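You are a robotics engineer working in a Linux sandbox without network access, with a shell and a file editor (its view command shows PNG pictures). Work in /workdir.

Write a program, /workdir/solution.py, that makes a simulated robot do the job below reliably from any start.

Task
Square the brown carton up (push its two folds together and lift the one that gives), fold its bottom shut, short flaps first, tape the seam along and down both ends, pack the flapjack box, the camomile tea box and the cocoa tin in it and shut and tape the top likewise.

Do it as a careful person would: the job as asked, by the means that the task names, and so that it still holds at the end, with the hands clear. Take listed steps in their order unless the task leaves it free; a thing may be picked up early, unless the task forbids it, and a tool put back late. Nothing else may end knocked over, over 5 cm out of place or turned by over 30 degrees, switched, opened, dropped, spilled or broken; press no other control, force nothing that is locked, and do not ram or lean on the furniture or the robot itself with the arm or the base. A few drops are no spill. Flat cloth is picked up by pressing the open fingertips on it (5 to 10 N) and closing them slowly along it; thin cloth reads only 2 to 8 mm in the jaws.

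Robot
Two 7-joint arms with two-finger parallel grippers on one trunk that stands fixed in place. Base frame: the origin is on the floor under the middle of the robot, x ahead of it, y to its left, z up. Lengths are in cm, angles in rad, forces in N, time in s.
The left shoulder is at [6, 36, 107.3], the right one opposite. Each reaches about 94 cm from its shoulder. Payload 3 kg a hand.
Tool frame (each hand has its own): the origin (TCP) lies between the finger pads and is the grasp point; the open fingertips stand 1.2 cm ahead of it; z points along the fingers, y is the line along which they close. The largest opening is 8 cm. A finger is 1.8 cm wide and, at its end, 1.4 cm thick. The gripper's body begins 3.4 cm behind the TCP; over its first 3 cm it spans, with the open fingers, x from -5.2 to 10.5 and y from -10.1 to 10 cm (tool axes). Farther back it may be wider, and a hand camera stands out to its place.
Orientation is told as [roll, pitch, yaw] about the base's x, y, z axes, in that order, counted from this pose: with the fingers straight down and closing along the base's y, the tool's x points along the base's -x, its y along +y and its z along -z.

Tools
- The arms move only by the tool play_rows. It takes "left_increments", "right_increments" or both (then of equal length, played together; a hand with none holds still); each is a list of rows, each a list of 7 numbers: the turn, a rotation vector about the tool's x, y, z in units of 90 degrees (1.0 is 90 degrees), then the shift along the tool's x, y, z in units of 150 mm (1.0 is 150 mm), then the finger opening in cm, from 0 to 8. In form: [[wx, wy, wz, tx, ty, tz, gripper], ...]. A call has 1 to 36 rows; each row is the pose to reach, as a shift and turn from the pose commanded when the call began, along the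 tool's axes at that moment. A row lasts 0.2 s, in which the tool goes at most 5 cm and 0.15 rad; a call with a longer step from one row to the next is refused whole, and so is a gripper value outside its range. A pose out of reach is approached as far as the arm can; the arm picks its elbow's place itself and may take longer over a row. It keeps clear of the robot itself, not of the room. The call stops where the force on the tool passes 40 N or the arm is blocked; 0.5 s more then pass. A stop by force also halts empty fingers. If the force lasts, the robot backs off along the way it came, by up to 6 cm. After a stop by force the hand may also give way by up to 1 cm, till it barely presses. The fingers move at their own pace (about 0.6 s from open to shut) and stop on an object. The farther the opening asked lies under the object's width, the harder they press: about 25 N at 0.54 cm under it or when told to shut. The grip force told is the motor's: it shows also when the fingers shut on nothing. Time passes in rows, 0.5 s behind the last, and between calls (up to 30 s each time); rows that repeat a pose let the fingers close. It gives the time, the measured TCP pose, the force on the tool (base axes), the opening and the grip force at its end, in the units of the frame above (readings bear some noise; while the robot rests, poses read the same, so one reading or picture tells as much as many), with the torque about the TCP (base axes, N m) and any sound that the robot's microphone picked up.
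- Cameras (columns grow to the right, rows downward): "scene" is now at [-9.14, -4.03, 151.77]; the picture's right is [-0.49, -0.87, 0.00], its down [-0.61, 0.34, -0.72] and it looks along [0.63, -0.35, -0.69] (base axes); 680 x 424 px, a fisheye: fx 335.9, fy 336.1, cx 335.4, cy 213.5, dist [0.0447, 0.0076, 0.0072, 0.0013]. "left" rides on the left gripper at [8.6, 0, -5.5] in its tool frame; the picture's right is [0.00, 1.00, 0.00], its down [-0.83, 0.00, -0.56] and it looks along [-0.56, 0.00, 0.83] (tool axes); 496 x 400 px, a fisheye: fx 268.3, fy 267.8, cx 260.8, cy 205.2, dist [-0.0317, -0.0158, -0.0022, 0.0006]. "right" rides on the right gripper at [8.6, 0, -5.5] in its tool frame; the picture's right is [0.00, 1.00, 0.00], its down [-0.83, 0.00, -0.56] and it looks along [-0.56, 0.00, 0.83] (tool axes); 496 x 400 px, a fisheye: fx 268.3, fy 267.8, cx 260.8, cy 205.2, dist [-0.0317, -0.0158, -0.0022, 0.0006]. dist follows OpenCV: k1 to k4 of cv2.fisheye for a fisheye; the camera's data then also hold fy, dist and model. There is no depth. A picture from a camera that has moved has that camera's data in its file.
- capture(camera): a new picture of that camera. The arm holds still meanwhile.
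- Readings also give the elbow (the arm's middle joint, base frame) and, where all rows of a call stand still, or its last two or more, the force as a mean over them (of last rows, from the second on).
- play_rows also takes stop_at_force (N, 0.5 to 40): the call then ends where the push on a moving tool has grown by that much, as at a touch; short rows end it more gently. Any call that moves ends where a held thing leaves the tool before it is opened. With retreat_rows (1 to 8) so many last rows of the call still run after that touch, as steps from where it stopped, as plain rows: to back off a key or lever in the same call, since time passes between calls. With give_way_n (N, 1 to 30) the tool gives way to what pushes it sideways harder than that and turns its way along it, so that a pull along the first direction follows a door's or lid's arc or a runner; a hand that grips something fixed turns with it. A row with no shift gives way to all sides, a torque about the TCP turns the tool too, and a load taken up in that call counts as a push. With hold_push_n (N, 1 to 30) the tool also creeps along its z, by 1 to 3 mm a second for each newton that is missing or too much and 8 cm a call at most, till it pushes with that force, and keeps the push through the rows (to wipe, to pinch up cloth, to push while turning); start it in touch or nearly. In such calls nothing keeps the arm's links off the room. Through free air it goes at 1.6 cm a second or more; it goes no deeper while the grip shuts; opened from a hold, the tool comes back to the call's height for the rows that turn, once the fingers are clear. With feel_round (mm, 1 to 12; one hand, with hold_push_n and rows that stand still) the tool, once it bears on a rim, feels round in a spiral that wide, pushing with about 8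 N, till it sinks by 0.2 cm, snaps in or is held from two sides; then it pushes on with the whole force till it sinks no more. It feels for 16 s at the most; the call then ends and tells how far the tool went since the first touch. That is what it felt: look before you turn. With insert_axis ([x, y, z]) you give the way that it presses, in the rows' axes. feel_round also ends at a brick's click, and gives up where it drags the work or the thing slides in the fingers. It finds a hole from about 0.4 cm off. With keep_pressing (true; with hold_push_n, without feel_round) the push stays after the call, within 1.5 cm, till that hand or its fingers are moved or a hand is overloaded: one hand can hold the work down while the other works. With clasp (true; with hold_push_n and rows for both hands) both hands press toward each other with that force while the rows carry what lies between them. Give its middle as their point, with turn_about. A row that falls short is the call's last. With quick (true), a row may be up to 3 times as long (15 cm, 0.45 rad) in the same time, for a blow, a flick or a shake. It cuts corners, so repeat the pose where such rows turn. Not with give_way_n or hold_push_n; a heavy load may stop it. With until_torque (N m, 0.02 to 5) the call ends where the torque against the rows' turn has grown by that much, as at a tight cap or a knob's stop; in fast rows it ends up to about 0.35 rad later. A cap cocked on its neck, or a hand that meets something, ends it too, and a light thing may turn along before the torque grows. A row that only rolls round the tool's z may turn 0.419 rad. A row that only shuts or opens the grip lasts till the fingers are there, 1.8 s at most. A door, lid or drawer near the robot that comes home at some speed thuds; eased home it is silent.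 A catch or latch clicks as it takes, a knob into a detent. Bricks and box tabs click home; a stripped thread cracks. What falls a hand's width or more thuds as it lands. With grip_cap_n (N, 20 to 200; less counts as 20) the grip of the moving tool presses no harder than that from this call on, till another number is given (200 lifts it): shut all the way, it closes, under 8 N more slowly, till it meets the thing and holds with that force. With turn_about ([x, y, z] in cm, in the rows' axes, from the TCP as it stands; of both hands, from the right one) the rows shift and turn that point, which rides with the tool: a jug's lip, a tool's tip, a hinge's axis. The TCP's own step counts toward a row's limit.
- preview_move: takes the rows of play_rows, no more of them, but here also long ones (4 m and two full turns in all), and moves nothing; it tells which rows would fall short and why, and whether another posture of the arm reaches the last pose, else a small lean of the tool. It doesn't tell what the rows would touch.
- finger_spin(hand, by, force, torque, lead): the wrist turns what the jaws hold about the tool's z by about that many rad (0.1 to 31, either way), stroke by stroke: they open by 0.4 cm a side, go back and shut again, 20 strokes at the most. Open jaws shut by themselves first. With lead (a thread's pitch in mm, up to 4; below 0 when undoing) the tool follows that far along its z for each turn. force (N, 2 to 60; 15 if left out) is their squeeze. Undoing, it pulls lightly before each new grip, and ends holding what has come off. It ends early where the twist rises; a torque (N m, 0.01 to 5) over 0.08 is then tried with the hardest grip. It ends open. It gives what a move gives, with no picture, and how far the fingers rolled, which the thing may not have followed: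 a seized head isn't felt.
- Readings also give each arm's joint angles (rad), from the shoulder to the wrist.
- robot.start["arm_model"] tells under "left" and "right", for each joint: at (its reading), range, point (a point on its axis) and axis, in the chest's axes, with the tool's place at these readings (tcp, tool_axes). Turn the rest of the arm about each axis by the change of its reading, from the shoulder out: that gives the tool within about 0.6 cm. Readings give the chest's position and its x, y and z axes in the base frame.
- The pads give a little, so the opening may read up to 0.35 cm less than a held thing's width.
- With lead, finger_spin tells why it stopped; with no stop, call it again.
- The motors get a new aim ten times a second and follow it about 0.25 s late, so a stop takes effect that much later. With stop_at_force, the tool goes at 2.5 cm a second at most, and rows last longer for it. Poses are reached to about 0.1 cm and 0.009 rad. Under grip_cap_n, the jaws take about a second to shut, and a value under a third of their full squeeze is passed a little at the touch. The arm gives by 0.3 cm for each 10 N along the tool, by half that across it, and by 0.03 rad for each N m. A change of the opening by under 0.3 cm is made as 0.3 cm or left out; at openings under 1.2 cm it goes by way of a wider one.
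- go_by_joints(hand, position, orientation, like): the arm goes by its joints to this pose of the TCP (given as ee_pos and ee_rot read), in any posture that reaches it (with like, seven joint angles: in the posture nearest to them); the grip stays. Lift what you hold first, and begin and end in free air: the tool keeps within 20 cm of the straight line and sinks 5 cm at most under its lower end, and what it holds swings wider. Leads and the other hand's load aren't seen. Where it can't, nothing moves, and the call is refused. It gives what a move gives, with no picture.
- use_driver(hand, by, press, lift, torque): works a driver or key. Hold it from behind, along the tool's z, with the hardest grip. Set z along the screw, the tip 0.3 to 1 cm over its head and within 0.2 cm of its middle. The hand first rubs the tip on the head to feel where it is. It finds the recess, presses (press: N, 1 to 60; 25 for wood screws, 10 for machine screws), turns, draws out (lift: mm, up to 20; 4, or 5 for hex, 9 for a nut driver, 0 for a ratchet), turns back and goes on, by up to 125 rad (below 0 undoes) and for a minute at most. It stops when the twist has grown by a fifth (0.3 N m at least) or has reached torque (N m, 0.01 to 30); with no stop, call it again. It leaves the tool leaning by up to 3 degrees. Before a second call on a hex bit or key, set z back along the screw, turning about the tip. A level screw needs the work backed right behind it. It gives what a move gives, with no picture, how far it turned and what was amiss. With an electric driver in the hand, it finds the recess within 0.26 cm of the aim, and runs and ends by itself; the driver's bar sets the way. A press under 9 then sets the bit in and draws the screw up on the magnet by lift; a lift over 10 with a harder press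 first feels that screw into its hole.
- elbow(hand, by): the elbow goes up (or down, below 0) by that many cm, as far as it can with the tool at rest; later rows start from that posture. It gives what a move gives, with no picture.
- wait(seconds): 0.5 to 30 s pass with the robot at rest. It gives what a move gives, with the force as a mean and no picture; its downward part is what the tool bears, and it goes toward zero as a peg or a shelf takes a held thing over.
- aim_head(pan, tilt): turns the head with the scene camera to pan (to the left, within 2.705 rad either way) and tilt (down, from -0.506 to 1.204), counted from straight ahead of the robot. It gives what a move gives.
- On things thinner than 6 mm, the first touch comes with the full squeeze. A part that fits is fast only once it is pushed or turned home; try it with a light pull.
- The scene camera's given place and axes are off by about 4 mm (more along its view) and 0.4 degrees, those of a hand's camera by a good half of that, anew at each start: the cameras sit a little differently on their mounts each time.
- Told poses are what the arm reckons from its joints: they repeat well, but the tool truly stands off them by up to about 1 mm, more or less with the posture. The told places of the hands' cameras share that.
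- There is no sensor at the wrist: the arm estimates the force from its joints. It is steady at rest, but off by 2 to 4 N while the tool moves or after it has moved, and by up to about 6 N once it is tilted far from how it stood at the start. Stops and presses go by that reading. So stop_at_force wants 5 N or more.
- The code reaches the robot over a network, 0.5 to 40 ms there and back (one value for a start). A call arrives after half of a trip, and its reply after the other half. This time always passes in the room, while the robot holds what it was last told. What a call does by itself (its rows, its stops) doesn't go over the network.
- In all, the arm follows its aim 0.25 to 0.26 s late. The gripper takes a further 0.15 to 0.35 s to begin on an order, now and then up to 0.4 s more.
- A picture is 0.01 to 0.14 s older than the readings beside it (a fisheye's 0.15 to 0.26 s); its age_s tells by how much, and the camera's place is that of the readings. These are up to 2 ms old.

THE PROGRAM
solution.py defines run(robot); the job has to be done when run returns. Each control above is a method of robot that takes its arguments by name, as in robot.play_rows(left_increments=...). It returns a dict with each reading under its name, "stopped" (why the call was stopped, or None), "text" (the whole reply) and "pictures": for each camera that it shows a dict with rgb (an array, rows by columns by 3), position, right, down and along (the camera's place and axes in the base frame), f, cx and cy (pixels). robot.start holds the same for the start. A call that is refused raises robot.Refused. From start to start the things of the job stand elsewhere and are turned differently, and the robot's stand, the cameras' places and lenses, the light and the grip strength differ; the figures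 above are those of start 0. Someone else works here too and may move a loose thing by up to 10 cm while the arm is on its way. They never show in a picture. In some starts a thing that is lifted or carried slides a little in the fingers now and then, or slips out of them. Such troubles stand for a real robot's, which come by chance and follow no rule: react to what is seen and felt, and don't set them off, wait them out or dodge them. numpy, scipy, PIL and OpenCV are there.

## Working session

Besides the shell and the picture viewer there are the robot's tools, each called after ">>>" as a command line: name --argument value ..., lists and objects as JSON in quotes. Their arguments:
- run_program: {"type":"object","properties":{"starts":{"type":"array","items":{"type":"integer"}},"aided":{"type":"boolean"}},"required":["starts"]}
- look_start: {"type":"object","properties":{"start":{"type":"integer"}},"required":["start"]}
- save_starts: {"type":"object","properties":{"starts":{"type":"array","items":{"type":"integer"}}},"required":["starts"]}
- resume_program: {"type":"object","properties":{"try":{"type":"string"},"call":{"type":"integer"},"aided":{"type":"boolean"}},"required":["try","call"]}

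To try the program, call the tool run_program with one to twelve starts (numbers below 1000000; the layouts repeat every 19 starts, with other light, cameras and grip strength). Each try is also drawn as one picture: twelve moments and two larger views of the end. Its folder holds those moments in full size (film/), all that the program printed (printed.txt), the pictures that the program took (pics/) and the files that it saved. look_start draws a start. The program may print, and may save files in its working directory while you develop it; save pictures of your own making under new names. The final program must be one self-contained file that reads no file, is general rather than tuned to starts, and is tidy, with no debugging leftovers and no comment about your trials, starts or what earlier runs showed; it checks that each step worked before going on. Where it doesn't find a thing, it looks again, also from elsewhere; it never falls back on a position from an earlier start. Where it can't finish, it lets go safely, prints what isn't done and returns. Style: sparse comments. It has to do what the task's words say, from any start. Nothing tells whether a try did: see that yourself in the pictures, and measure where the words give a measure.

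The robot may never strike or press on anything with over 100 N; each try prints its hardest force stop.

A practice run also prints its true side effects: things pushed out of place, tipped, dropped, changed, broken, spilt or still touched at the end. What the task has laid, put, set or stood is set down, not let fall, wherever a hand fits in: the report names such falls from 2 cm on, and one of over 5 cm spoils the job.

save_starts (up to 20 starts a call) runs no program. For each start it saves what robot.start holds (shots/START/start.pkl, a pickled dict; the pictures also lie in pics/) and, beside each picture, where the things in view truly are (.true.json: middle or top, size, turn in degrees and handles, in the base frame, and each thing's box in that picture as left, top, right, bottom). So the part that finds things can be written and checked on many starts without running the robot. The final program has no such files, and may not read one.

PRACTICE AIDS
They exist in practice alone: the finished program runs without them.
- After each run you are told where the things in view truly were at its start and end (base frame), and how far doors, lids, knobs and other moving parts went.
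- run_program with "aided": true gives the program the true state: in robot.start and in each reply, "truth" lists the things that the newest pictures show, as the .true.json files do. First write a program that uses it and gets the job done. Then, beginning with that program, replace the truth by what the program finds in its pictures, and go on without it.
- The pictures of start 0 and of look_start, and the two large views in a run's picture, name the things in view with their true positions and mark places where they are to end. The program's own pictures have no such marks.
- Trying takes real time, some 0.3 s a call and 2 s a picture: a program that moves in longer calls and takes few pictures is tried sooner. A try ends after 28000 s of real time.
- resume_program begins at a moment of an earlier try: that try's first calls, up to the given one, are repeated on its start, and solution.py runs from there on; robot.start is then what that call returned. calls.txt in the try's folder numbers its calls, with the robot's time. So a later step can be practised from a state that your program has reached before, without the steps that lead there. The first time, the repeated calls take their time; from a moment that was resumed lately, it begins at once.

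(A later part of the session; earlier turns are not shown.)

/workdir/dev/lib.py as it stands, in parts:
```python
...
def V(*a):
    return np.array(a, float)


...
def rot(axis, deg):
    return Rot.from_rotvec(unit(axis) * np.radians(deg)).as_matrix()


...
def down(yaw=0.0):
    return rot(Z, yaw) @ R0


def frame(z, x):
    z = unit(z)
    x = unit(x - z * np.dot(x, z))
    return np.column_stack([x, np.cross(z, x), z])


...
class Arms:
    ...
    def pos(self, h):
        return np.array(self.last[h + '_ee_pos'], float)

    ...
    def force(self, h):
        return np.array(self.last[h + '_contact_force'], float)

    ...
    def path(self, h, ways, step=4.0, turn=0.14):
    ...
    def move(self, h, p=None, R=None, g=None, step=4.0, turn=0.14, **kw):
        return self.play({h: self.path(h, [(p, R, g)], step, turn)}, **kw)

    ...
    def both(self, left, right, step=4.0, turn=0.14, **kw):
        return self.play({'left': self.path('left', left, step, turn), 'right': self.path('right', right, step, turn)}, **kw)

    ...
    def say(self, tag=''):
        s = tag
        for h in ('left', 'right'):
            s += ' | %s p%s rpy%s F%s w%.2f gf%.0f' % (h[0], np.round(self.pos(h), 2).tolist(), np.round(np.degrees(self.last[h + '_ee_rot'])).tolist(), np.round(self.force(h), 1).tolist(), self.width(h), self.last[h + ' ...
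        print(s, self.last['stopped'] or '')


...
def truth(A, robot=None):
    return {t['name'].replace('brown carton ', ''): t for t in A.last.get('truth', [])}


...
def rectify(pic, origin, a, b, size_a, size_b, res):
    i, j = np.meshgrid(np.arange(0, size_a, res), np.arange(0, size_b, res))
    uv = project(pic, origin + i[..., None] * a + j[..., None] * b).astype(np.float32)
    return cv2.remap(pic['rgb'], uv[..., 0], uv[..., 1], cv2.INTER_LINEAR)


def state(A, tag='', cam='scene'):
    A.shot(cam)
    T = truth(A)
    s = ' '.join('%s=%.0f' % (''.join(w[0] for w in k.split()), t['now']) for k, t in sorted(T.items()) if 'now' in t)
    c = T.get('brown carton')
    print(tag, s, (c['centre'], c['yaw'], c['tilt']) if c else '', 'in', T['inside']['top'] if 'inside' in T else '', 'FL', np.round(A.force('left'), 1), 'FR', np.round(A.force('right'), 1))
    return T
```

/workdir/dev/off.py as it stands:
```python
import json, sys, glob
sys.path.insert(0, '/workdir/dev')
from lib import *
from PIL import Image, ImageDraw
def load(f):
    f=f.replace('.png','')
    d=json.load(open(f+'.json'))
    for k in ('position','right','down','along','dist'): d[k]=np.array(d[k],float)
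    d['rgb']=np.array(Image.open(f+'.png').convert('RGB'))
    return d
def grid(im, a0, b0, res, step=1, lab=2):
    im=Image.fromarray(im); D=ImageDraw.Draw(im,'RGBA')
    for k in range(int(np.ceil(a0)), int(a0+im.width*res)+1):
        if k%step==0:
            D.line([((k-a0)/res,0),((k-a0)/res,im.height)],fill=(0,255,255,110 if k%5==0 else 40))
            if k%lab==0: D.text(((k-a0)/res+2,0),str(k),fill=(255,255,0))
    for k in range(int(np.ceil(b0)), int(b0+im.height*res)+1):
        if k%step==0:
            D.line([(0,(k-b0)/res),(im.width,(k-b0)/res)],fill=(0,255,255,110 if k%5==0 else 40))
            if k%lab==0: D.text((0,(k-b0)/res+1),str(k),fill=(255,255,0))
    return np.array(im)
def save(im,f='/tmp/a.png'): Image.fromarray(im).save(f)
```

>>> run_program --starts '[0,1,2,3,4,5,6,7,8,9]' --aided true

```text
start 0: the program ran to its end; ended at 7 s after 7 calls; force stops 0; side effects: none; picture: runs/008_start0/film.png
truly, at the start (base frame, cm): brown carton middle [73.9, -19.0, 74.2], turned -99.0 degrees; flapjack box middle [78.9, 4.9, 76.1], turned 88.0 degrees; brown carton inside top [69.0, -18.3, 81.8], turned -99.0 degrees; camomile tea box middle [89.8, 18.7, 76.4], turned 162.0 degrees; cocoa tin middle [64.2, 3.4, 76.8], turned -133.0 degrees; brown carton back bottom flap middle [62.4, -32.4, 75.1], turned to 0.0 degrees (shut 90.0, open 0.0); brown carton front bottom flap middle [64.6, -17.6, 74.2], turned to 0.0 degrees (shut 90.0, open 0.0); brown carton left bottom flap middle [65.5, -14.2, 74.8], turned to 0.0 degrees (shut 90.0, open 0.0); brown carton back wall middle [71.6, -33.8, 75.1], turned to 178.0 degrees (shut 90.0, open 0.0); brown carton left wall middle [74.4, -15.5, 74.8], turned to 2.0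 degrees (shut 90.0, open 0.0)
truly, at the end (base frame, cm): flapjack box middle [78.9, 4.9, 76.1], turned 88.0 degrees; brown carton inside top [69.0, -18.3, 81.8], turned -99.0 degrees; camomile tea box middle [89.8, 18.7, 76.4], turned 162.0 degrees; cocoa tin middle [64.2, 3.4, 76.8], turned -133.0 degrees
truly, parts that move: brown carton back bottom flap turns from 90 (shut) to 0 (open) degrees: 0 at the start, 0 to 0 on the way, 0 at the end; brown carton front bottom flap turns from 90 (shut) to 0 (open) degrees: 0 at the start, 0 to 0 on the way, 0 at the end; brown carton left bottom flap turns from 90 (shut) to 0 (open) degrees: 0 at the start, 0 to 0 on the way, 0 at the end; brown carton back wall turns from 90 (shut) to 0 (open) degrees: 178 at the start, 178 to 178 on the way, 178 at the end; brown carton left wall turns from 90 (shut) to 0 (open) degrees: 2 at the start, 2 to 2 on the way, 2 at the end; brown carton back top flap turns from 90 (shut) to 0 (open) degrees: 0 at the start, 0 to 0 on the way, 0 at the end

start 1: the program ran to its end; ended at 7 s after 7 calls; force stops 0; side effects: none; picture: runs/008_start1/film.png
truly, at the start (base frame, cm): brown carton middle [66.6, -15.1, 74.2], turned -87.0 degrees; flapjack box middle [71.8, 6.3, 76.1], turned 152.0 degrees; brown carton inside top [61.7, -15.3, 81.8], turned -87.0 degrees; camomile tea box middle [86.4, 13.5, 76.4], turned -152.0 degrees; cocoa tin middle [60.6, 16.3, 76.8], turned 78.0 degrees; brown carton back bottom flap middle [58.1, -30.5, 75.1], turned to 0.0 degrees (shut 90.0, open 0.0); brown carton back wall middle [67.5, -30.0, 75.1], turned to 178.0 degrees (shut 90.0, open 0.0); brown carton front bottom flap middle [57.3, -15.6,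 74.2], turned to 0.0 degrees (shut 90.0, open 0.0); brown carton back top flap middle [76.8, -29.5, 75.1], turned to 0.0 degrees (shut 90.0, open 0.0); brown carton left bottom flap middle [57.5, -12.0, 74.8], turned to 0.0 degrees (shut 90.0, open 0.0); brown carton left wall middle [66.4, -11.5, 74.8], turned to 2.0 degrees (shut 90.0, open 0.0); brown carton front top flap middle [76.0, -14.5, 74.2], turned to 0.0 degrees (shut 90.0, open 0.0); brown carton left top flap middle [75.4, -11.0, 74.8], turned to 0.0 degrees (shut 90.0, open 0.0); red tape gun middle [81.9, -57.9, 76.9], turned 28.0 degrees
truly, at the end (base frame, cm): brown carton middle [66.6, -15.1, 74.2], turned -87.0 degrees; flapjack box middle [71.8, 6.3, 76.1], turned 152.0 degrees; brown carton inside top [61.7, -15.3, 81.8], turned -87.0 degrees; camomile tea box middle [86.4, 13.5, 76.4], turned -152.0 degrees; cocoa tin middle [60.6, 16.3, 76.8], turned 78.0 degrees
truly, parts that move: brown carton back bottom flap turns from 90 (shut) to 0 (open) degrees: 0 at the start, 0 to 0 on the way, 0 at the end; brown carton back wall turns from 90 (shut) to 0 (open) degrees: 178 at the start, 178 to 178 on the way, 178 at the end; brown carton front bottom flap turns from 90 (shut) to 0 (open) degrees: 0 at the start, 0 to 0 on the way, 0 at the end; brown carton back top flap turns from 90 (shut) to 0 (open) degrees: 0 at the start, 0 to 0 on the way, 0 at the end; brown carton left bottom flap turns from 90 (shut) to 0 (open) degrees: 0 at the start, 0 to 0 on the way, 0 at the end; brown carton left wall turns from 90 (shut) to 0 (open) degrees: 2 at the start, 2 to 2 on the way, 2 at the end; brown carton front top flap turns from 90 (shut) to 0 (open) degrees: 0 at the start, 0 to 0 on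 the way, 0 at the end; brown carton left top flap turns from 90 (shut) to 0 (open) degrees: 0 at the start, 0 to 0 on the way, 0 at the end

start 2: the program ran to its end; ended at 10 s after 7 calls; force stops 0; side effects: none; picture: runs/008_start2/film.png
truly, at the start (base frame, cm): brown carton middle [68.2, -26.1, 74.2], turned -61.0 degrees; flapjack box middle [71.5, -3.9, 76.1], turned -164.0 degrees; brown carton inside top [63.8, -28.5, 81.8], turned -61.0 degrees; camomile tea box middle [80.5, 12.3, 76.4], turned -65.0 degrees; cocoa tin middle [67.8, 16.7, 76.8], turned 122.0 degrees; brown carton left bottom flap middle [58.6, -27.5, 74.8], turned to 0.0 degrees (shut 90.0, open 0.0); brown carton front bottom flap middle [60.0, -30.7, 74.2], turned to 0.0 degrees (shut 90.0, open 0.0); brown carton back bottom flap middle [67.3, -43.8, 75.1], turned to 0.0 degrees (shut 90.0, open 0.0); brown carton left wall middle [66.4, -23.1, 74.8], turned to 2.0 degrees (shut 90.0, open 0.0); brown carton back wall middle [75.5, -39.2, 75.1], turned to 178.0 degrees (shut 90.0, open 0.0); brown carton left top flap middle [74.3, -18.6, 74.8], turned to 0.0 degrees (shut 90.0, open 0.0); brown carton front top flap middle [76.3, -21.5, 74.2], turned to 0.0 degrees (shut 90.0, open 0.0)
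truly, at the end (base frame, cm): brown carton middle [68.2, -26.1, 74.2], turned -61.0 degrees; flapjack box middle [71.5, -3.9, 76.1], turned -164.0 degrees; brown carton inside top [63.8, -28.5, 81.8], turned -61.0 degrees; camomile tea box middle [80.5, 12.3, 76.4], turned -65.0 degrees; cocoa tin middle [67.8, 16.7, 76.8], turned 122.0 degrees
truly, parts that move: brown carton left bottom flap turns from 90 (shut) to 0 (open) degrees: 0 at the start, 0 to 0 on the way, 0 at the end; brown carton front bottom flap turns from 90 (shut) to 0 (open) degrees: 0 at the start, 0 to 0 on the way, 0 at the end; brown carton back bottom flap turns from 90 (shut) to 0 (open) degrees: 0 at the start, 0 to 0 on the way, 0 at the end; brown carton left wall turns from 90 (shut) to 0 (open) degrees: 2 at the start, 2 to 2 on the way, 2 at the end; brown carton back wall turns from 90 (shut) to 0 (open) degrees: 178 at the start, 178 to 178 on the way, 178 at the end; brown carton left top flap turns from 90 (shut) to 0 (open) degrees: 0 at the start, 0 to 0 on the way, 0 at the end; brown carton front top flap turns from 90 (shut) to 0 (open) degrees: 0 at the start, 0 to 0 on the way, 0 at the end

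start 3: the program ran to its end; ended at 7 s after 7 calls; force stops 0; side effects: none; picture: runs/008_start3/film.png
truly, at the start (base frame, cm): brown carton middle [72.8, -25.9, 74.2], turned -74.0 degrees; flapjack box middle [68.9, 16.9, 76.1], turned 23.0 degrees; brown carton inside top [68.1, -27.3, 81.8], turned -74.0 degrees; camomile tea box middle [71.8, -5.4, 76.4], turned 74.0 degrees; cocoa tin middle [60.9, -2.8, 76.8], turned -109.0 degrees; brown carton front bottom flap middle [63.8, -28.5, 74.2], turned to 0.0 degrees (shut 90.0, open 0.0); brown carton left bottom flap middle [63.2, -25.0, 74.8], turned to 0.0 degrees (shut 90.0, open 0.0); brown carton back bottom flap middle [68.0, -42.9, 75.1], turned to 0.0 degrees (shut 90.0, open 0.0); brown carton left wall middle [71.9, -22.5, 74.8], turned to 2.0 degrees (shut 90.0, open 0.0); brown carton back wall middle [77.0, -40.3, 75.1], turned to 178.0 degrees (shut 90.0, open 0.0)
truly, at the end (base frame, cm): brown carton middle [72.8, -25.9, 74.2], turned -74.0 degrees; flapjack box middle [68.9, 16.9, 76.1], turned 23.0 degrees; brown carton inside top [68.1, -27.3, 81.8], turned -74.0 degrees; camomile tea box middle [71.8, -5.4, 76.4], turned 74.0 degrees; cocoa tin middle [60.9, -2.8, 76.8], turned -109.0 degrees
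truly, parts that move: brown carton front bottom flap turns from 90 (shut) to 0 (open) degrees: 0 at the start, 0 to 0 on the way, 0 at the end; brown carton left bottom flap turns from 90 (shut) to 0 (open) degrees: 0 at the start, 0 to 0 on the way, 0 at the end; brown carton back bottom flap turns from 90 (shut) to 0 (open) degrees: 0 at the start, 0 to 0 on the way, 0 at the end; brown carton left wall turns from 90 (shut) to 0 (open) degrees: 2 at the start, 2 to 2 on the way, 2 at the end; brown carton back wall turns from 90 (shut) to 0 (open) degrees: 178 at the start, 178 to 178 on the way, 178 at the end

start 4: the program ran to its end; ended at 7 s after 7 calls; force stops 0; side effects: none; picture: runs/008_start4/film.png
truly, at the start (base frame, cm): brown carton middle [70.1, -21.3, 74.2], turned -75.0 degrees; flapjack box middle [58.6, 4.1, 76.1], turned 122.0 degrees; brown carton inside top [65.3, -22.6, 81.8], turned -75.0 degrees; camomile tea box middle [78.7, 17.1, 76.4], turned 166.0 degrees; cocoa tin middle [69.6, 1.6, 76.8], turned 38.0 degrees; brown carton front bottom flap middle [61.1, -23.7, 74.2], turned to 0.0 degrees (shut 90.0, open 0.0); brown carton back bottom flap middle [64.9, -38.2, 75.1], turned to 0.0 degrees (shut 90.0, open 0.0); brown carton left bottom flap middle [60.5, -20.2, 74.8], turned to 0.0 degrees (shut 90.0, open 0.0); brown carton left wall middle [69.2, -17.9, 74.8], turned to 2.0 degrees (shut 90.0, open 0.0); brown carton back wall middle [74.0, -35.8, 75.1], turned to 178.0 degrees (shut 90.0, open 0.0)
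truly, at the end (base frame, cm): brown carton middle [70.1, -21.3, 74.2], turned -75.0 degrees; flapjack box middle [58.6, 4.1, 76.1], turned 122.0 degrees; brown carton inside top [65.3, -22.6, 81.8], turned -75.0 degrees; camomile tea box middle [78.7, 17.1, 76.4], turned 166.0 degrees; cocoa tin middle [69.6, 1.6, 76.8], turned 38.0 degrees
truly, parts that move: brown carton front bottom flap turns from 90 (shut) to 0 (open) degrees: 0 at the start, 0 to 0 on the way, 0 at the end; brown carton back bottom flap turns from 90 (shut) to 0 (open) degrees: 0 at the start, 0 to 0 on the way, 0 at the end; brown carton left bottom flap turns from 90 (shut) to 0 (open) degrees: 0 at the start, 0 to 0 on the way, 0 at the end; brown carton left wall turns from 90 (shut) to 0 (open) degrees: 2 at the start, 2 to 2 on the way, 2 at the end; brown carton back wall turns from 90 (shut) to 0 (open) degrees: 178 at the start, 178 to 178 on the way, 178 at the end

start 5: the program ran to its end; ended at 7 s after 7 calls; force stops 0; side effects: none; picture: runs/008_start5/film.png
truly, at the start (base frame, cm): brown carton middle [62.4, -8.4, 74.2], turned -82.0 degrees; flapjack box middle [80.8, 0.2, 76.1], turned 94.0 degrees; brown carton inside top [57.5, -9.1, 81.8], turned -82.0 degrees; camomile tea box middle [78.5, 18.8, 76.4], turned -139.0 degrees; cocoa tin middle [55.6, 9.0, 76.8], turned 161.0 degrees; brown carton back bottom flap middle [55.3, -24.6, 75.1], turned to 0.0 degrees (shut 90.0, open 0.0); brown carton back wall middle [64.6, -23.2, 75.1], turned to 178.0 degrees (shut 90.0, open 0.0); brown carton front bottom flap middle [53.1, -9.8, 74.2], turned to 0.0 degrees (shut 90.0, open 0.0); brown carton left bottom flap middle [53.0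, -6.2, 74.8], turned to 0.0 degrees (shut 90.0, open 0.0); brown carton back top flap middle [73.9, -21.8, 75.1], turned to 0.0 degrees (shut 90.0, open 0.0); brown carton left wall middle [61.9, -4.9, 74.8], turned to 2.0 degrees (shut 90.0, open 0.0); brown carton left top flap middle [70.8, -3.6, 74.8], turned to 0.0 degrees (shut 90.0, open 0.0); brown carton front top flap middle [71.7, -7.0, 74.2], turned to 0.0 degrees (shut 90.0, open 0.0)
truly, at the end (base frame, cm): brown carton middle [62.4, -8.4, 74.2], turned -82.0 degrees; flapjack box middle [80.8, 0.2, 76.1], turned 94.0 degrees; brown carton inside top [57.5, -9.1, 81.8], turned -82.0 degrees; camomile tea box middle [78.5, 18.8, 76.4], turned -139.0 degrees; cocoa tin middle [55.6, 9.0, 76.8], turned 161.0 degrees
truly, parts that move: brown carton back bottom flap turns from 90 (shut) to 0 (open) degrees: 0 at the start, 0 to 0 on the way, 0 at the end; brown carton back wall turns from 90 (shut) to 0 (open) degrees: 178 at the start, 178 to 178 on the way, 178 at the end; brown carton front bottom flap turns from 90 (shut) to 0 (open) degrees: 0 at the start, 0 to 0 on the way, 0 at the end; brown carton left bottom flap turns from 90 (shut) to 0 (open) degrees: 0 at the start, 0 to 0 on the way, 0 at the end; brown carton back top flap turns from 90 (shut) to 0 (open) degrees: 0 at the start, 0 to 0 on the way, 0 at the end; brown carton left wall turns from 90 (shut) to 0 (open) degrees: 2 at the start, 2 to 2 on the way, 2 at the end; brown carton left top flap turns from 90 (shut) to 0 (open) degrees: 0 at the start, 0 to 0 on the way, 0 at the end; brown carton front top flap turns from 90 (shut) to 0 (open) degrees: 0 at the start, 0 to 0 on the way, 0 at the end

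start 6: the program ran to its end; ended at 7 s after 7 calls; force stops 0; side effects: none; picture: runs/008_start6/film.png
truly, at the start (base frame, cm): flapjack box middle [79.0, 13.9, 76.1], turned -83.0 degrees; brown carton inside top [70.6, -10.2, 81.8], turned -122.0 degrees; camomile tea box middle [92.0, 15.0, 76.4], turned -123.0 degrees; cocoa tin middle [60.7, 12.8, 76.8], turned 177.0 degrees; brown carton back bottom flap middle [58.8, -20.5, 75.1], turned to 0.0 degrees (shut 90.0, open 0.0); brown carton back wall middle [66.8, -25.5, 75.1], turned to 178.0 degrees (shut 90.0, open 0.0); brown carton right bottom flap middle [57.3, -23.7, 74.4], turned to -0.0 degrees (shut 90.0, open 0.0); brown carton back top flap middle [74.7, -30.5, 75.1], turned to 0.0 degrees (shut 90.0, open 0.0); brown carton front bottom flap middle [66.8, -7.8, 74.2], turned to 0.0 degrees (shut 90.0, open 0.0); brown carton left bottom flap middle [69.0, -5.1, 74.8], turned to 0.0 degrees (shut 90.0, open 0.0); brown carton left wall middle [76.6, -9.9, 74.8], turned to 2.0 degrees (shut 90.0, open 0.0); brown carton front top flap middle [82.7, -17.8, 74.2], turned to 0.0 degrees (shut 90.0, open 0.0); brown carton left top flap middle [84.2, -14.7, 74.8], turned to 0.0 degrees (shut 90.0, open 0.0)
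truly, at the end (base frame, cm): flapjack box middle [79.0, 13.9, 76.1], turned -83.0 degrees; brown carton inside top [70.6, -10.2, 81.8], turned -122.0 degrees; camomile tea box middle [92.0, 15.0, 76.4], turned -123.0 degrees; cocoa tin middle [60.7, 12.8, 76.8], turned 177.0 degrees
truly, parts that move: brown carton back bottom flap turns from 90 (shut) to 0 (open) degrees: 0 at the start, 0 to 0 on the way, 0 at the end; brown carton back wall turns from 90 (shut) to 0 (open) degrees: 178 at the start, 178 to 178 on the way, 178 at the end; brown carton right bottom flap turns from 90 (shut) to 0 (open) degrees: -0 at the start, -0 to -0 on the way, -0 at the end; brown carton back top flap turns from 90 (shut) to 0 (open) degrees: 0 at the start, 0 to 0 on the way, 0 at the end; brown carton front bottom flap turns from 90 (shut) to 0 (open) degrees: 0 at the start, 0 to 0 on the way, 0 at the end; brown carton left bottom flap turns from 90 (shut) to 0 (open) degrees: 0 at the start, 0 to 0 on the way, 0 at the end; brown carton left wall turns from 90 (shut) to 0 (open) degrees: 2 at the start, 2 to 2 on the way, 2 at the end; brown carton front top flap turns from 90 (shut) to 0 (open) degrees: 0 at the start, 0 to 0 on the way, 0 at the end

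start 7: the program ran to its end; ended at 7 s after 7 calls; force stops 0; side effects: none; picture: runs/008_start7/film.png
truly, at the start (base frame, cm): flapjack box middle [62.6, 9.3, 76.1], turned 64.0 degrees; brown carton inside top [69.1, -18.2, 81.8], turned -111.0 degrees; camomile tea box middle [77.1, 1.4, 76.4], turned 166.0 degrees; cocoa tin middle [51.3, 10.5, 76.8], turned 155.0 degrees; brown carton back bottom flap middle [59.6, -30.5, 75.1], turned to 0.0 degrees (shut 90.0, open 0.0); brown carton front bottom flap middle [65.0, -16.6, 74.2], turned to 0.0 degrees (shut 90.0, open 0.0); brown carton left bottom flap middle [66.6, -13.4, 74.8], turned to 0.0 degrees (shut 90.0, open 0.0); brown carton back wall middle [68.3, -33.9, 75.1], turned to 178.0 degrees (shut 90.0, open 0.0); brown carton left wall middle [75.0, -16.7, 74.8], turned to 2.0 degrees (shut 90.0, open 0.0); brown carton back top flap middle [77.1, -37.3, 75.1], turned to 0.0 degrees (shut 90.0, open 0.0); brown carton front top flap middle [82.5, -23.4, 74.2], turned to 0.0 degrees (shut 90.0, open 0.0); brown carton left top flap middle [83.4, -19.9, 74.8], turned to 0.0 degrees (shut 90.0, open 0.0)
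truly, at the end (base frame, cm): flapjack box middle [62.6, 9.3, 76.1], turned 64.0 degrees; brown carton inside top [69.1, -18.2, 81.8], turned -111.0 degrees; camomile tea box middle [77.1, 1.4, 76.4], turned 166.0 degrees; cocoa tin middle [51.3, 10.5, 76.8], turned 155.0 degrees
truly, parts that move: brown carton back bottom flap turns from 90 (shut) to 0 (open) degrees: 0 at the start, 0 to 0 on the way, 0 at the end; brown carton front bottom flap turns from 90 (shut) to 0 (open) degrees: 0 at the start, 0 to 0 on the way, 0 at the end; brown carton left bottom flap turns from 90 (shut) to 0 (open) degrees: 0 at the start, 0 to 0 on the way, 0 at the end; brown carton back wall turns from 90 (shut) to 0 (open) degrees: 178 at the start, 178 to 178 on the way, 178 at the end; brown carton left wall turns from 90 (shut) to 0 (open) degrees: 2 at the start, 2 to 2 on the way, 2 at the end; brown carton back top flap turns from 90 (shut) to 0 (open) degrees: 0 at the start, 0 to 0 on the way, 0 at the end; brown carton front top flap turns from 90 (shut) to 0 (open) degrees: 0 at the start, 0 to 0 on the way, 0 at the end; brown carton left top flap turns from 90 (shut) to 0 (open) degrees: 0 at the start, 0 to 0 on the way, 0 at the end

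start 8: the program ran to its end; ended at 7 s after 7 calls; force stops 0; side effects: none; picture: runs/008_start8/film.png
truly, at the start (base frame, cm): brown carton middle [62.4, -13.0, 74.2], turned -86.0 degrees; flapjack box middle [73.8, 20.5, 76.1], turned -177.0 degrees; brown carton inside top [57.5, -13.4, 81.8], turned -86.0 degrees; camomile tea box middle [82.0, 0.7, 76.4], turned 142.0 degrees; cocoa tin middle [67.7, 6.4, 76.8], turned -36.0 degrees; brown carton back bottom flap middle [54.0, -28.6, 75.1], turned to 0.0 degrees (shut 90.0, open 0.0); brown carton front bottom flap middle [53.1, -13.7, 74.2], turned to 0.0 degrees (shut 90.0, open 0.0); brown carton back wall middle [63.4, -28.0, 75.1], turned to 178.0 degrees (shut 90.0, open 0.0); brown carton left bottom flap middle [53.2, -10.1, 74.8], turned to 0.0 degrees (shut 90.0, open 0.0); brown carton left wall middle [62.2, -9.5, 74.8], turned to 2.0 degrees (shut 90.0, open 0.0); brown carton back top flap middle [72.8, -27.4, 75.1], turned to 0.0 degrees (shut 90.0, open 0.0); brown carton left top flap middle [71.2, -8.9, 74.8], turned to 0.0 degrees (shut 90.0, open 0.0); brown carton front top flap middle [71.8, -12.4, 74.2], turned to 0.0 degrees (shut 90.0, open 0.0)
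truly, at the end (base frame, cm): brown carton middle [62.4, -13.0, 74.2], turned -86.0 degrees; flapjack box middle [73.8, 20.5, 76.1], turned -177.0 degrees; brown carton inside top [57.5, -13.4, 81.8], turned -86.0 degrees; camomile tea box middle [82.0, 0.7, 76.4], turned 142.0 degrees; cocoa tin middle [67.7, 6.4, 76.8], turned -36.0 degrees
truly, parts that move: brown carton back bottom flap turns from 90 (shut) to 0 (open) degrees: 0 at the start, 0 to 0 on the way, 0 at the end; brown carton front bottom flap turns from 90 (shut) to 0 (open) degrees: 0 at the start, 0 to 0 on the way, 0 at the end; brown carton back wall turns from 90 (shut) to 0 (open) degrees: 178 at the start, 178 to 178 on the way, 178 at the end; brown carton left bottom flap turns from 90 (shut) to 0 (open) degrees: 0 at the start, 0 to 0 on the way, 0 at the end; brown carton left wall turns from 90 (shut) to 0 (open) degrees: 2 at the start, 2 to 2 on the way, 2 at the end; brown carton back top flap turns from 90 (shut) to 0 (open) degrees: 0 at the start, 0 to 0 on the way, 0 at the end; brown carton left top flap turns from 90 (shut) to 0 (open) degrees: 0 at the start, 0 to 0 on the way, 0 at the end; brown carton front top flap turns from 90 (shut) to 0 (open) degrees: 0 at the start, 0 to 0 on the way, 0 at the end

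start 9: the program ran to its end; ended at 8 s after 7 calls; force stops 0; side effects: none; picture: runs/008_start9/film.png
truly, at the start (base frame, cm): brown carton middle [62.1, -14.0, 74.2], turned -63.0 degrees; flapjack box middle [66.4, 19.0, 76.1], turned -92.0 degrees; brown carton inside top [57.7, -16.2, 81.8], turned -63.0 degrees; camomile tea box middle [84.0, 7.3, 76.4], turned -19.0 degrees; cocoa tin middle [60.7, 6.6, 76.8], turned -69.0 degrees; brown carton back bottom flap middle [60.5, -31.6, 75.1], turned to 0.0 degrees (shut 90.0, open 0.0); brown carton back wall middle [68.9, -27.3, 75.1], turned to 178.0 degrees (shut 90.0, open 0.0); brown carton front bottom flap middle [53.8, -18.2, 74.2], turned to 0.0 degrees (shut 90.0, open 0.0); brown carton back top flap middle [77.3, -23.1, 75.1], turned to 0.0 degrees (shut 90.0, open 0.0); brown carton left bottom flap middle [52.5, -14.9, 74.8], turned to 0.0 degrees (shut 90.0, open 0.0); brown carton left wall middle [60.5, -10.8, 74.8], turned to 2.0 degrees (shut 90.0, open 0.0); brown carton front top flap middle [70.5, -9.7, 74.2], turned to 0.0 degrees (shut 90.0, open 0.0); brown carton left top flap middle [68.6, -6.8, 74.8], turned to 0.0 degrees (shut 90.0, open 0.0); red tape gun middle [81.3, -53.6, 76.9], turned 1.0 degrees
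truly, at the end (base frame, cm): brown carton middle [62.1, -14.0, 74.2], turned -63.0 degrees; flapjack box middle [66.4, 19.0, 76.1], turned -92.0 degrees; brown carton inside top [57.7, -16.2, 81.8], turned -63.0 degrees; camomile tea box middle [84.0, 7.3, 76.4], turned -19.0 degrees; cocoa tin middle [60.7, 6.6, 76.8], turned -69.0 degrees
truly, parts that move: brown carton back bottom flap turns from 90 (shut) to 0 (open) degrees: 0 at the start, 0 to 0 on the way, 0 at the end; brown carton back wall turns from 90 (shut) to 0 (open) degrees: 178 at the start, 178 to 178 on the way, 178 at the end; brown carton front bottom flap turns from 90 (shut) to 0 (open) degrees: 0 at the start, 0 to 0 on the way, 0 at the end; brown carton back top flap turns from 90 (shut) to 0 (open) degrees: 0 at the start, 0 to 0 on the way, 0 at the end; brown carton left bottom flap turns from 90 (shut) to 0 (open) degrees: 0 at the start, 0 to 0 on the way, 0 at the end; brown carton left wall turns from 90 (shut) to 0 (open) degrees: 2 at the start, 2 to 2 on the way, 2 at the end; brown carton front top flap turns from 90 (shut) to 0 (open) degrees: 0 at the start, 0 to 0 on the way, 0 at the end; brown carton left top flap turns from 90 (shut) to 0 (open) degrees: 0 at the start, 0 to 0 on the way, 0 at the end
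```

```bash
cd /workdir; ls runs/008_start0 runs/008_start0/pics | tr '\n' ' '; cat > /tmp/t.py <<'EOF'
import sys; sys.path.insert(0,'/workdir/dev')
from off import *
out=[]
for s in range(10):
    f=sorted(glob.glob(f'runs/008_start{s}/pics/*_scene.png'))[-1]
    p=load(f)
    im=rectify(p,V(130,60,74),-Y,-X,160,100,0.33)
    im=Image.fromarray(im); D=ImageDraw.Draw(im,'RGBA')
    for y in range(-100,61,20): D.line([((60-y)/.33,0),((60-y)/.33,400)],fill=(0,255,255,70)); D.text(((60-y)/.33,0),str(y))
    for x in range(40,131,20): D.line([(0,(130-x)/.33),(600,(130-x)/.33)],fill=(0,255,255,70)); D.text((0,(130-x)/.33),str(x))
    out.append(np.array(im))
    T=json.load(open(f'runs/008_start{s}/truth.json'))
    print(s,{k:(t['centre'][:2],t['yaw']) for k,t in T.items() if 'yaw' in t and 'centre' in t and not any(w in k for w in('box','tin','brown'))})
out+= [out[0]*0]*2
save(np.vstack([np.hstack(out[i:i+4]) for i in (0,4,8)]))
EOF
python3 /tmp/t.py
```

```text
runs/008_start0: calls.txt film film.png pics printed.txt solution.py truth.json  runs/008_start0/pics: 000_left.json 000_left.png 000_right.json 000_right.png 000_scene.json 000_scene.png 004_left.json 004_left.png 005_right.json 005_right.png 008_scene.json 008_scene.png 0 {'red tape gun': ([76.4, -55.2], 17.0)}
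1 {}
2 {}
3 {}
4 {}
5 {'red tape gun': ([69.6, -62.0], 1.0)}
6 {}
7 {'red tape gun': ([77.7, -53.4], 12.0)}
8 {}
9 {}
```

View /tmp/a.png

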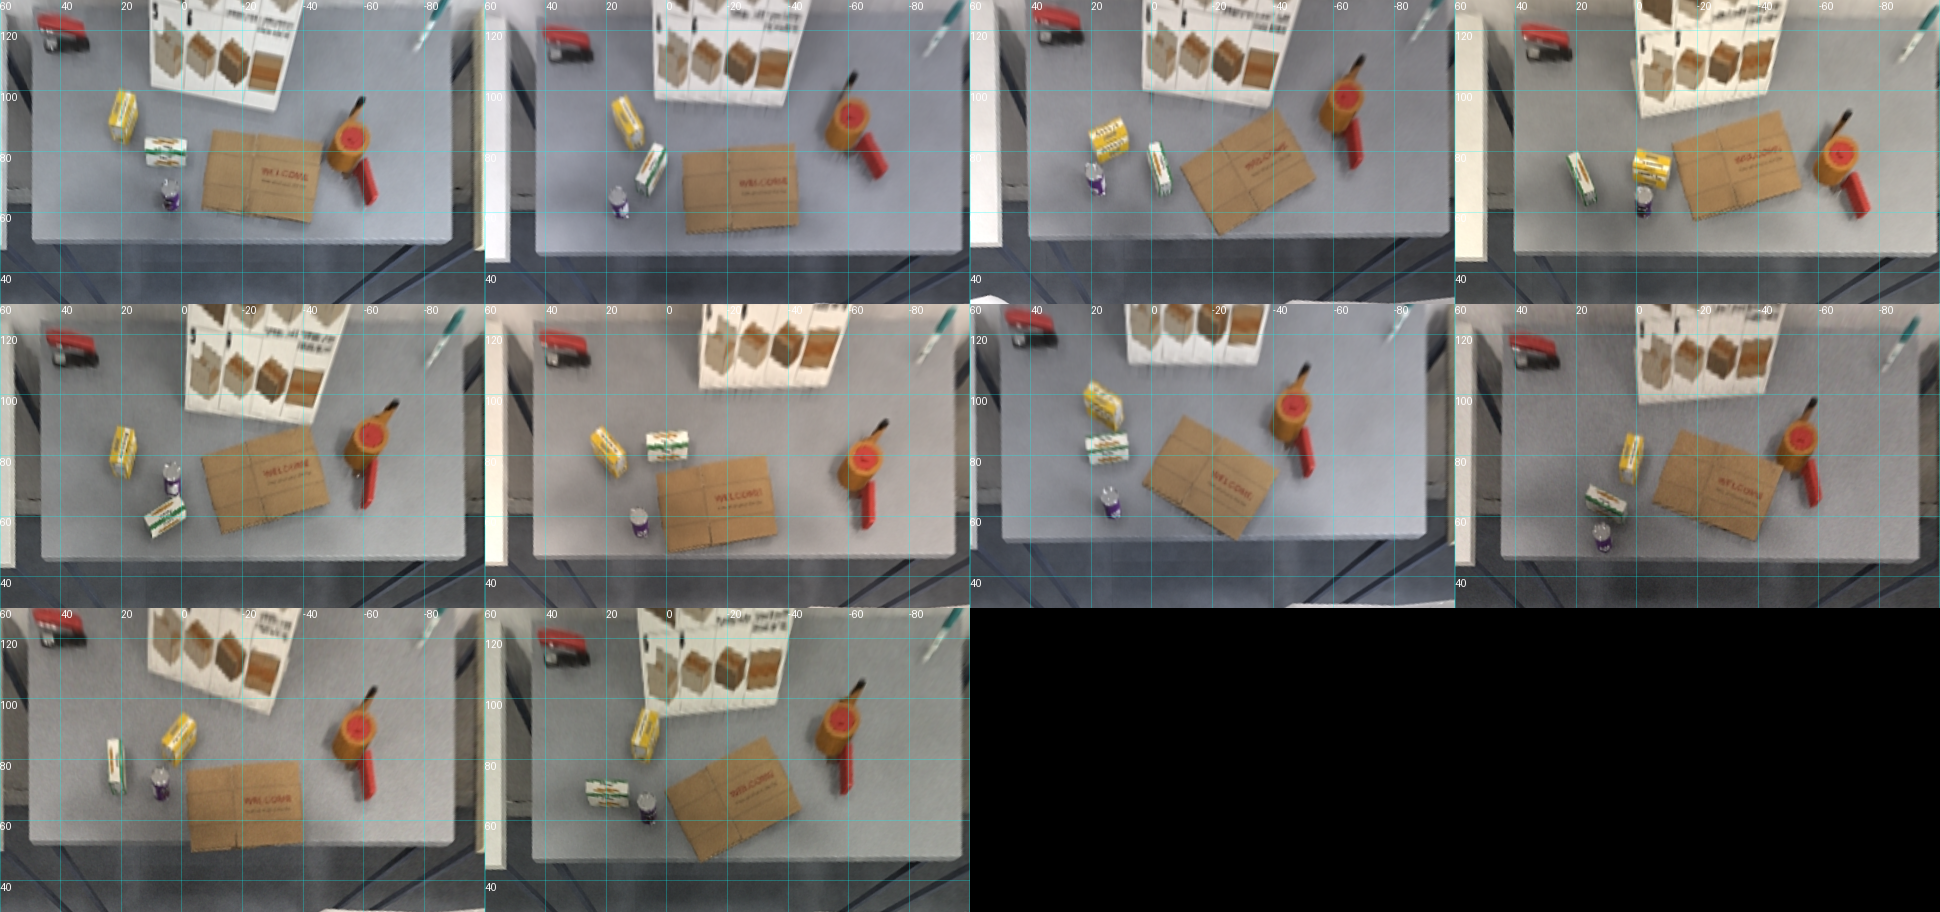

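```bash
cd /workdir
cat > dev/e1.py <<'EOF'
def tool(out, tilt, cam_out=False):
    t=np.radians(tilt)
    return frame(-Z*np.cos(t)-out*np.sin(t), out if cam_out else -out)
def run(robot):
    A = Arms(robot)
    robot.aim_head(pan=-0.25, tilt=0.72)
    c = V(66.6,-15.1,74); a = rot(Z,-87)@X
    m = c+7.5*a
    A.both([(V(55,20,105),)], [(m+Z*10, down(3), 8.0)])
    A.move('right', m+Z*3)
    A.move('right', m+Z*1.5, step=0.3, stop_at_force=6); A.say('press')
    z = A.p['right'][2]
    A.move('right', V(66,-28,z), down(0), step=1.5); A.say('drag')
    A.move('right', V(60,-50,100))
    T = state(A)
    t = T['brown carton']; c = V(*t['centre'][:2],74); a = rot(Z,t['yaw'])@X
    RL, RR = tool(-a, 40), tool(a, 5)
    pl = c-11*a-a*2.0+Z*1.8; pr = c+26*a+a*1.6+Z*1.5
    A.both([(pl+Z*15, RL, 5.0)], [(pr+Z*15, RR, 5.0)])
    A.both([(pl,)], [(pr,)], step=2); A.say('down')
    for k in range(8):
        A.both([(A.p['left']+a*0.15,)], [(A.p['right']-a*0.15,)]); A.say('in')
        if A.force('right')@a > 8: break
    state(A)
    p0 = A.p['right'].copy()
    for th in (6,10,15,25,40,55,70):
        t=np.radians(th)
        A.move('right', p0 + a*15*(np.cos(t)-1) + Z*15*(np.sin(t)-0.035), step=1.5)
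        state(A, th)
    A.move('right', A.p['right']+a*3+Z*4)
    state(A,'rel')
    robot.wait(seconds=5)
    state(A,'rel')
EOF
cat dev/lib.py dev/e1.py > solution.py
```

```text
(no output)
```

>>> run_program --starts '[1]' --aided true

```text
start 1: the program ran to its end; ended at 36 s after 36 calls; force stops 1, the hardest at 44 N; side effects: welcome carton left is still touched; picture: runs/009_start1/film.png
truly, at the start (base frame, cm): brown carton middle [66.6, -15.1, 74.2], turned -87.0 degrees; flapjack box middle [71.8, 6.3, 76.1], turned 152.0 degrees; brown carton inside top [61.7, -15.3, 81.8], turned -87.0 degrees; camomile tea box middle [86.4, 13.5, 76.4], turned -152.0 degrees; cocoa tin middle [60.6, 16.3, 76.8], turned 78.0 degrees; brown carton back bottom flap middle [58.1, -30.5, 75.1], turned to 0.0 degrees (shut 90.0, open 0.0); brown carton back wall middle [67.5, -30.0, 75.1], turned to 178.0 degrees (shut 90.0, open 0.0); brown carton front bottom flap middle [57.3, -15.6, 74.2], turned to 0.0 degrees (shut 90.0, open 0.0); brown carton back top flap middle [76.8, -29.5, 75.1], turned to 0.0 degrees (shut 90.0, open 0.0); brown carton left bottom flap middle [57.5, -12.0, 74.8], turned to 0.0 degrees (shut 90.0, open 0.0); brown carton left wall middle [66.4, -11.5, 74.8], turned to 2.0 degrees (shut 90.0, open 0.0); brown carton front top flap middle [76.0, -14.5, 74.2], turned to 0.0 degrees (shut 90.0, open 0.0); brown carton left top flap middle [75.4, -11.0, 74.8], turned to 0.0 degrees (shut 90.0, open 0.0); red tape gun middle [81.9, -57.9, 76.9], turned 28.0 degrees
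truly, at the end (base frame, cm): brown carton middle [66.7, -14.2, 74.2], turned -88.0 degrees; flapjack box middle [71.8, 6.3, 76.1], turned 152.0 degrees; brown carton inside top [61.8, -14.4, 81.8], turned -88.0 degrees; camomile tea box middle [86.4, 13.5, 76.4], turned -152.0 degrees; cocoa tin middle [60.6, 16.3, 76.8], turned 78.0 degrees; brown carton left wall middle [66.6, -10.7, 74.8], turned to 2.0 degrees (shut 90.0, open 0.0); brown carton left top flap middle [75.6, -10.3, 74.8], turned to 0.0 degrees (shut 90.0, open 0.0); brown carton left bottom flap middle [57.6, -11.0, 74.8], turned to 0.0 degrees (shut 90.0, open 0.0); brown carton front top flap middle [76.1, -13.8, 74.2], turned to 0.0 degrees (shut 90.0, open 0.0); brown carton front bottom flap middle [57.3, -14.6, 74.2], turned to 0.0 degrees (shut 90.0, open 0.0); brown carton back wall middle [67.3, -29.1, 75.1], turned to 178.0 degrees (shut 90.0, open 0.0); brown carton back top flap middle [76.7, -28.8, 75.1], turned to 0.4 degrees (shut 90.0, open 0.0); brown carton back bottom flap middle [58.0, -29.5, 75.1], turned to 0.4 degrees (shut 90.0, open 0.0); red tape gun middle [81.9, -57.9, 76.9], turned 28.0 degrees; carton leaflet middle [105.5, -16.2, 87.3], turned -94.0 degrees
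truly, parts that move: brown carton back bottom flap turns from 90 (shut) to 0 (open) degrees: 0 at the start, 0 to 0.4 on the way, 0.4 at the end; brown carton back wall turns from 90 (shut) to 0 (open) degrees: 178 at the start, 178 to 178 on the way, 178 at the end; brown carton front bottom flap turns from 90 (shut) to 0 (open) degrees: 0 at the start, 0 to 0 on the way, 0 at the end; brown carton back top flap turns from 90 (shut) to 0 (open) degrees: 0 at the start, 0 to 0.4 on the way, 0.4 at the end; brown carton left bottom flap turns from 90 (shut) to 0 (open) degrees: 0 at the start, 0 to 0 on the way, 0 at the end; brown carton left wall turns from 90 (shut) to 0 (open) degrees: 2 at the start, 2 to 2 on the way, 2 at the end; brown carton front top flap turns from 90 (shut) to 0 (open) degrees: 0 at the start, 0 to 0 on the way, 0 at the end; brown carton left top flap turns from 90 (shut) to 0 (open) degrees: 0 at the start, 0 to 0 on the way, 0 at the end
0.9] w5.02 gf0 | r p[68.05, -43.76, 75.49] rpy[0.0, 5.0, -87.0] F[0.5, 1.2, -1.3] w5.02 gf0 
in | l p[65.9, -4.0, 75.78] rpy[0.0, 40.0, 93.0] F[-2.5, 3.9, 0.6] w5.02 gf0 | r p[68.07, -43.68, 75.49] rpy[0.0, 5.0, -87.0] F[0.2, 1.3, -1.5] w5.02 gf0 
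in | l p[65.9, -4.12, 75.77] rpy[0.0, 40.0, 93.0] F[-3.2, 4.1, 1.7] w5.02 gf0 | r p[68.05, -43.54, 75.5] rpy[0.0, 5.0, -87.0] F[0.6, 1.0, -1.4] w5.02 gf0 
in | l p[65.91, -4.3, 75.74] rpy[0.0, 40.0, 93.0] F[-1.4, 3.0, 0.4] w5.02 gf0 | r p[68.01, -43.34, 75.48] rpy[0.0, 5.0, -87.0] F[0.3, 0.2, -2.3] w5.02 gf0 
in | l p[65.97, -4.45, 75.69] rpy[0.0, 40.0, 93.0] F[-2.0, 2.9, 1.0] w5.02 gf0 | r p[68.05, -43.23, 75.49] rpy[0.0, 5.0, -87.0] F[-0.4, 0.1, -2.2] w5.02 gf0 
in | l p[65.94, -4.55, 75.7] rpy[0.0, 40.0, 93.0] F[-1.5, 4.6, 1.1] w5.02 gf0 | r p[68.02, -43.12, 75.48] rpy[0.0, 5.0, -87.0] F[-0.5, -0.8, -2.3] w5.02 gf0 
in | l p[66.03, -4.62, 75.79] rpy[-0.0, 40.0, 93.0] F[-2.0, 7.4, 1.7] w5.02 gf0 | r p[67.98, -43.08, 75.49] rpy[0.0, 5.0, -87.0] F[0.2, -3.7, -2.4] w5.02 gf0 
 bbf=0 btf=0 bw=178 fbf=0 ftf=0 lbf=0 ltf=0 lw=2 ([66.5, -16.2, 74.2], -87.0, 0) in [61.5, -16.4, 81.9] FL [-2.   7.4  1.7] FR [ 0.2 -3.7 -2.4]
6 bbf=0 btf=0 bw=178 fbf=0 ftf=0 lbf=0 ltf=0 lw=2 ([66.4, -16.2, 74.5], -87.0, 2) in [61.5, -16.2, 82.1] FL [-2.1  7.7  1.8] FR [ 0.7 -2.9 -2. ]
10 bbf=0 btf=0 bw=178 fbf=0 ftf=0 lbf=0 ltf=0 lw=2 ([66.5, -16.1, 74.8], -87.0, 3) in [61.5, -15.9, 82.4] FL [-2.6  9.4  2.3] FR [-0.1 -5.7 -2.6]
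15 bbf=0 btf=0 bw=178 fbf=0 ftf=0 lbf=0 ltf=0 lw=2 ([66.5, -15.9, 75.2], -87.0, 5) in [61.5, -15.5, 82.8] FL [-2.7  9.   1.5] FR [ 0.1 -8.8 -2.1]
25 bbf=0 btf=0 bw=178 fbf=0 ftf=0 lbf=0 ltf=0 lw=2 ([66.5, -15.6, 75.9], -87.0, 9) in [61.5, -14.7, 83.5] FL [-4.4 13.6  3.4] FR [  0.  -10.1  -2.2]
40 bbf=0 btf=0 bw=178 fbf=0 ftf=0 lbf=0 ltf=0 lw=2 ([66.6, -14.8, 77.0], -87.0, 15) in [61.5, -13.1, 84.4] FL [-5.1 20.6  6.1] FR [  1.2 -21.9   5.2]
55 bbf=0 btf=0 bw=178 fbf=0 ftf=0 lbf=0 ltf=0 lw=2 ([66.7, -14.1, 74.2], -88.0, 0) in [61.7, -14.4, 81.8] FL [-2.5  4.1  4.7] FR [-0.4  1.3  0.1]
70 bbf=0 btf=0 bw=178 fbf=0 ftf=0 lbf=0 ltf=0 lw=2 ([66.7, -14.2, 74.2], -88.0, 0) in [61.8, -14.4, 81.8] FL [-2.6  3.8  4.4] FR [-0.2  1.  -1.3]
rel bbf=0 btf=0 bw=178 fbf=0 ftf=0 lbf=0 ltf=0 lw=2 ([66.7, -14.2, 74.2], -88.0, 0) in [61.8, -14.4, 81.8] FL [-2.8  4.8  4.9] FR [ 0.   1.5 -1.7]
rel bbf=0 btf=0 bw=178 fbf=0 ftf=0 lbf=0 ltf=0 lw=2 ([66.7, -14.2, 74.2], -88.0, 0) in [61.8, -14.4, 81.8] FL [-2.8  4.8  4.9] FR [ 0.   1.5 -1.7]
```

```bash
cd /workdir; head -12 $(ls -d runs/* | tail -1)/printed.txt | cut -c1-220
```

```text
press | l p[55.0, 20.04, 104.97] rpy[0.0, 0.0, 0.0] F[1.1, 1.2, 0.1] w8.02 gf0 | r p[67.02, -22.56, 76.48] rpy[-0.0, 0.0, 3.0] F[-1.7, 0.5, -0.8] w8.02 gf0 stopped in row 4 (right hand): the force on the tool changed by 
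drag | l p[55.0, 20.05, 104.97] rpy[0.0, 0.0, 0.0] F[0.5, 1.0, 0.3] w8.02 gf0 | r p[66.02, -28.0, 76.48] rpy[0.0, -0.0, 0.0] F[1.4, 2.9, 0.0] w7.98 gf0 
 bbf=0 btf=0 bw=178 fbf=0 lbf=0 lw=2 ([66.6, -16.6, 74.2], -87.0, 0) in [61.6, -16.9, 81.8] FL [-0.2  1.1  0.2] FR [-0.7  2.1 -2. ]
down | l p[65.93, -3.55, 75.71] rpy[0.0, 40.0, 93.0] F[-1.3, 4.2, 1.2] w5.02 gf0 | r p[68.08, -44.12, 75.52] rpy[0.0, 5.0, -87.0] F[-0.1, 1.1, -0.8] w5.02 gf0 
in | l p[65.9, -3.7, 75.76] rpy[0.0, 40.0, 93.0] F[-0.9, 4.2, 0.4] w5.02 gf0 | r p[68.1, -44.01, 75.49] rpy[0.0, 5.0, -87.0] F[0.0, 0.6, -1.2] w5.02 gf0 
in | l p[65.89, -3.84, 75.75] rpy[0.0, 40.0, 93.0] F[-1.4, 3.3, -0.9] w5.02 gf0 | r p[68.05, -43.76, 75.49] rpy[0.0, 5.0, -87.0] F[0.5, 1.2, -1.3] w5.02 gf0 
in | l p[65.9, -4.0, 75.78] rpy[0.0, 40.0, 93.0] F[-2.5, 3.9, 0.6] w5.02 gf0 | r p[68.07, -43.68, 75.49] rpy[0.0, 5.0, -87.0] F[0.2, 1.3, -1.5] w5.02 gf0 
in | l p[65.9, -4.12, 75.77] rpy[0.0, 40.0, 93.0] F[-3.2, 4.1, 1.7] w5.02 gf0 | r p[68.05, -43.54, 75.5] rpy[0.0, 5.0, -87.0] F[0.6, 1.0, -1.4] w5.02 gf0 
in | l p[65.91, -4.3, 75.74] rpy[0.0, 40.0, 93.0] F[-1.4, 3.0, 0.4] w5.02 gf0 | r p[68.01, -43.34, 75.48] rpy[0.0, 5.0, -87.0] F[0.3, 0.2, -2.3] w5.02 gf0 
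in | l p[65.97, -4.45, 75.69] rpy[0.0, 40.0, 93.0] F[-2.0, 2.9, 1.0] w5.02 gf0 | r p[68.05, -43.23, 75.49] rpy[0.0, 5.0, -87.0] F[-0.4, 0.1, -2.2] w5.02 gf0 
in | l p[65.94, -4.55, 75.7] rpy[0.0, 40.0, 93.0] F[-1.5, 4.6, 1.1] w5.02 gf0 | r p[68.02, -43.12, 75.48] rpy[0.0, 5.0, -87.0] F[-0.5, -0.8, -2.3] w5.02 gf0 
in | l p[66.03, -4.62, 75.79] rpy[-0.0, 40.0, 93.0] F[-2.0, 7.4, 1.7] w5.02 gf0 | r p[67.98, -43.08, 75.49] rpy[0.0, 5.0, -87.0] F[0.2, -3.7, -2.4] w5.02 gf0 
```

```bash
cd /workdir; cat > dev/e1.py <<'EOF'
def tool(out, tilt, cam_out=False):
    t=np.radians(tilt)
    return frame(-Z*np.cos(t)-out*np.sin(t), out if cam_out else -out)
def edge(R, out):
    s = -np.sign(R[:,0]@out)
    return R@V(0.9*s,0,1.2)
def run(robot):
    A = Arms(robot)
    robot.aim_head(pan=-0.25, tilt=0.72)
    c = V(66.6,-15.1,74); a = rot(Z,-87)@X
    m = c+7.5*a
    A.both([(V(55,20,105),)], [(m+Z*10, down(3), 8.0)])
    A.move('right', m+Z*3)
    A.move('right', m+Z*2.15, step=0.3); A.say('press')
    z = A.p['right'][2]
    A.move('right', V(66,-28,z), down(0), step=1.5); A.say('drag')
    A.move('right', V(60,-50,100))
    for tl, zl, tr, zr in [(0,74.1,0,74.2),(9,74.38,15,74.87),(5,74.25,15,75.0),(-6,74.2,-6,74.3)]:
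        T = state(A)
        t = T['brown carton']; c = V(*t['centre'][:2],74); a = rot(Z,t['yaw'])@X
        if T['left wall']['now']>10: break
        RL, RR = tool(-a, tl), tool(a, tr)
        pl = c-11.6*a+Z*(zl-74)-edge(RL,-a); pr = c+26.6*a+Z*(zr-74)-edge(RR,a)
        A.both([(pl+Z*8, RL, 4.0)], [(pr+Z*8, RR, 4.0)])
        A.both([(pl+Z*1,)], [(pr+Z*1,)], step=2)
        A.both([(pl,)], [(pr,)], step=0.5); A.say('down')
        log=[]
        for k in range(14):
            A.both([(A.p['left']+a*0.1,)], [(A.p['right']-a*0.1,)])
            log.append('%.2f:%.0f/%.0f'%((A.pos('right')-A.pos('left'))@a, A.force('right')@a, A.force('right')[2]))
            if A.force('right')@a > 33 or A.last['stopped']: break
        print(' '.join(log)); A.say()
        state(A)
        A.both([(A.p['left']-a*1.5,),(A.p['left']-a*1.5+Z*10,)], [(A.p['right']+a*1.5,),(A.p['right']+a*1.5+Z*10,)], step=2)
EOF
cat dev/lib.py dev/e1.py > solution.py
```

```text
(no output)
```

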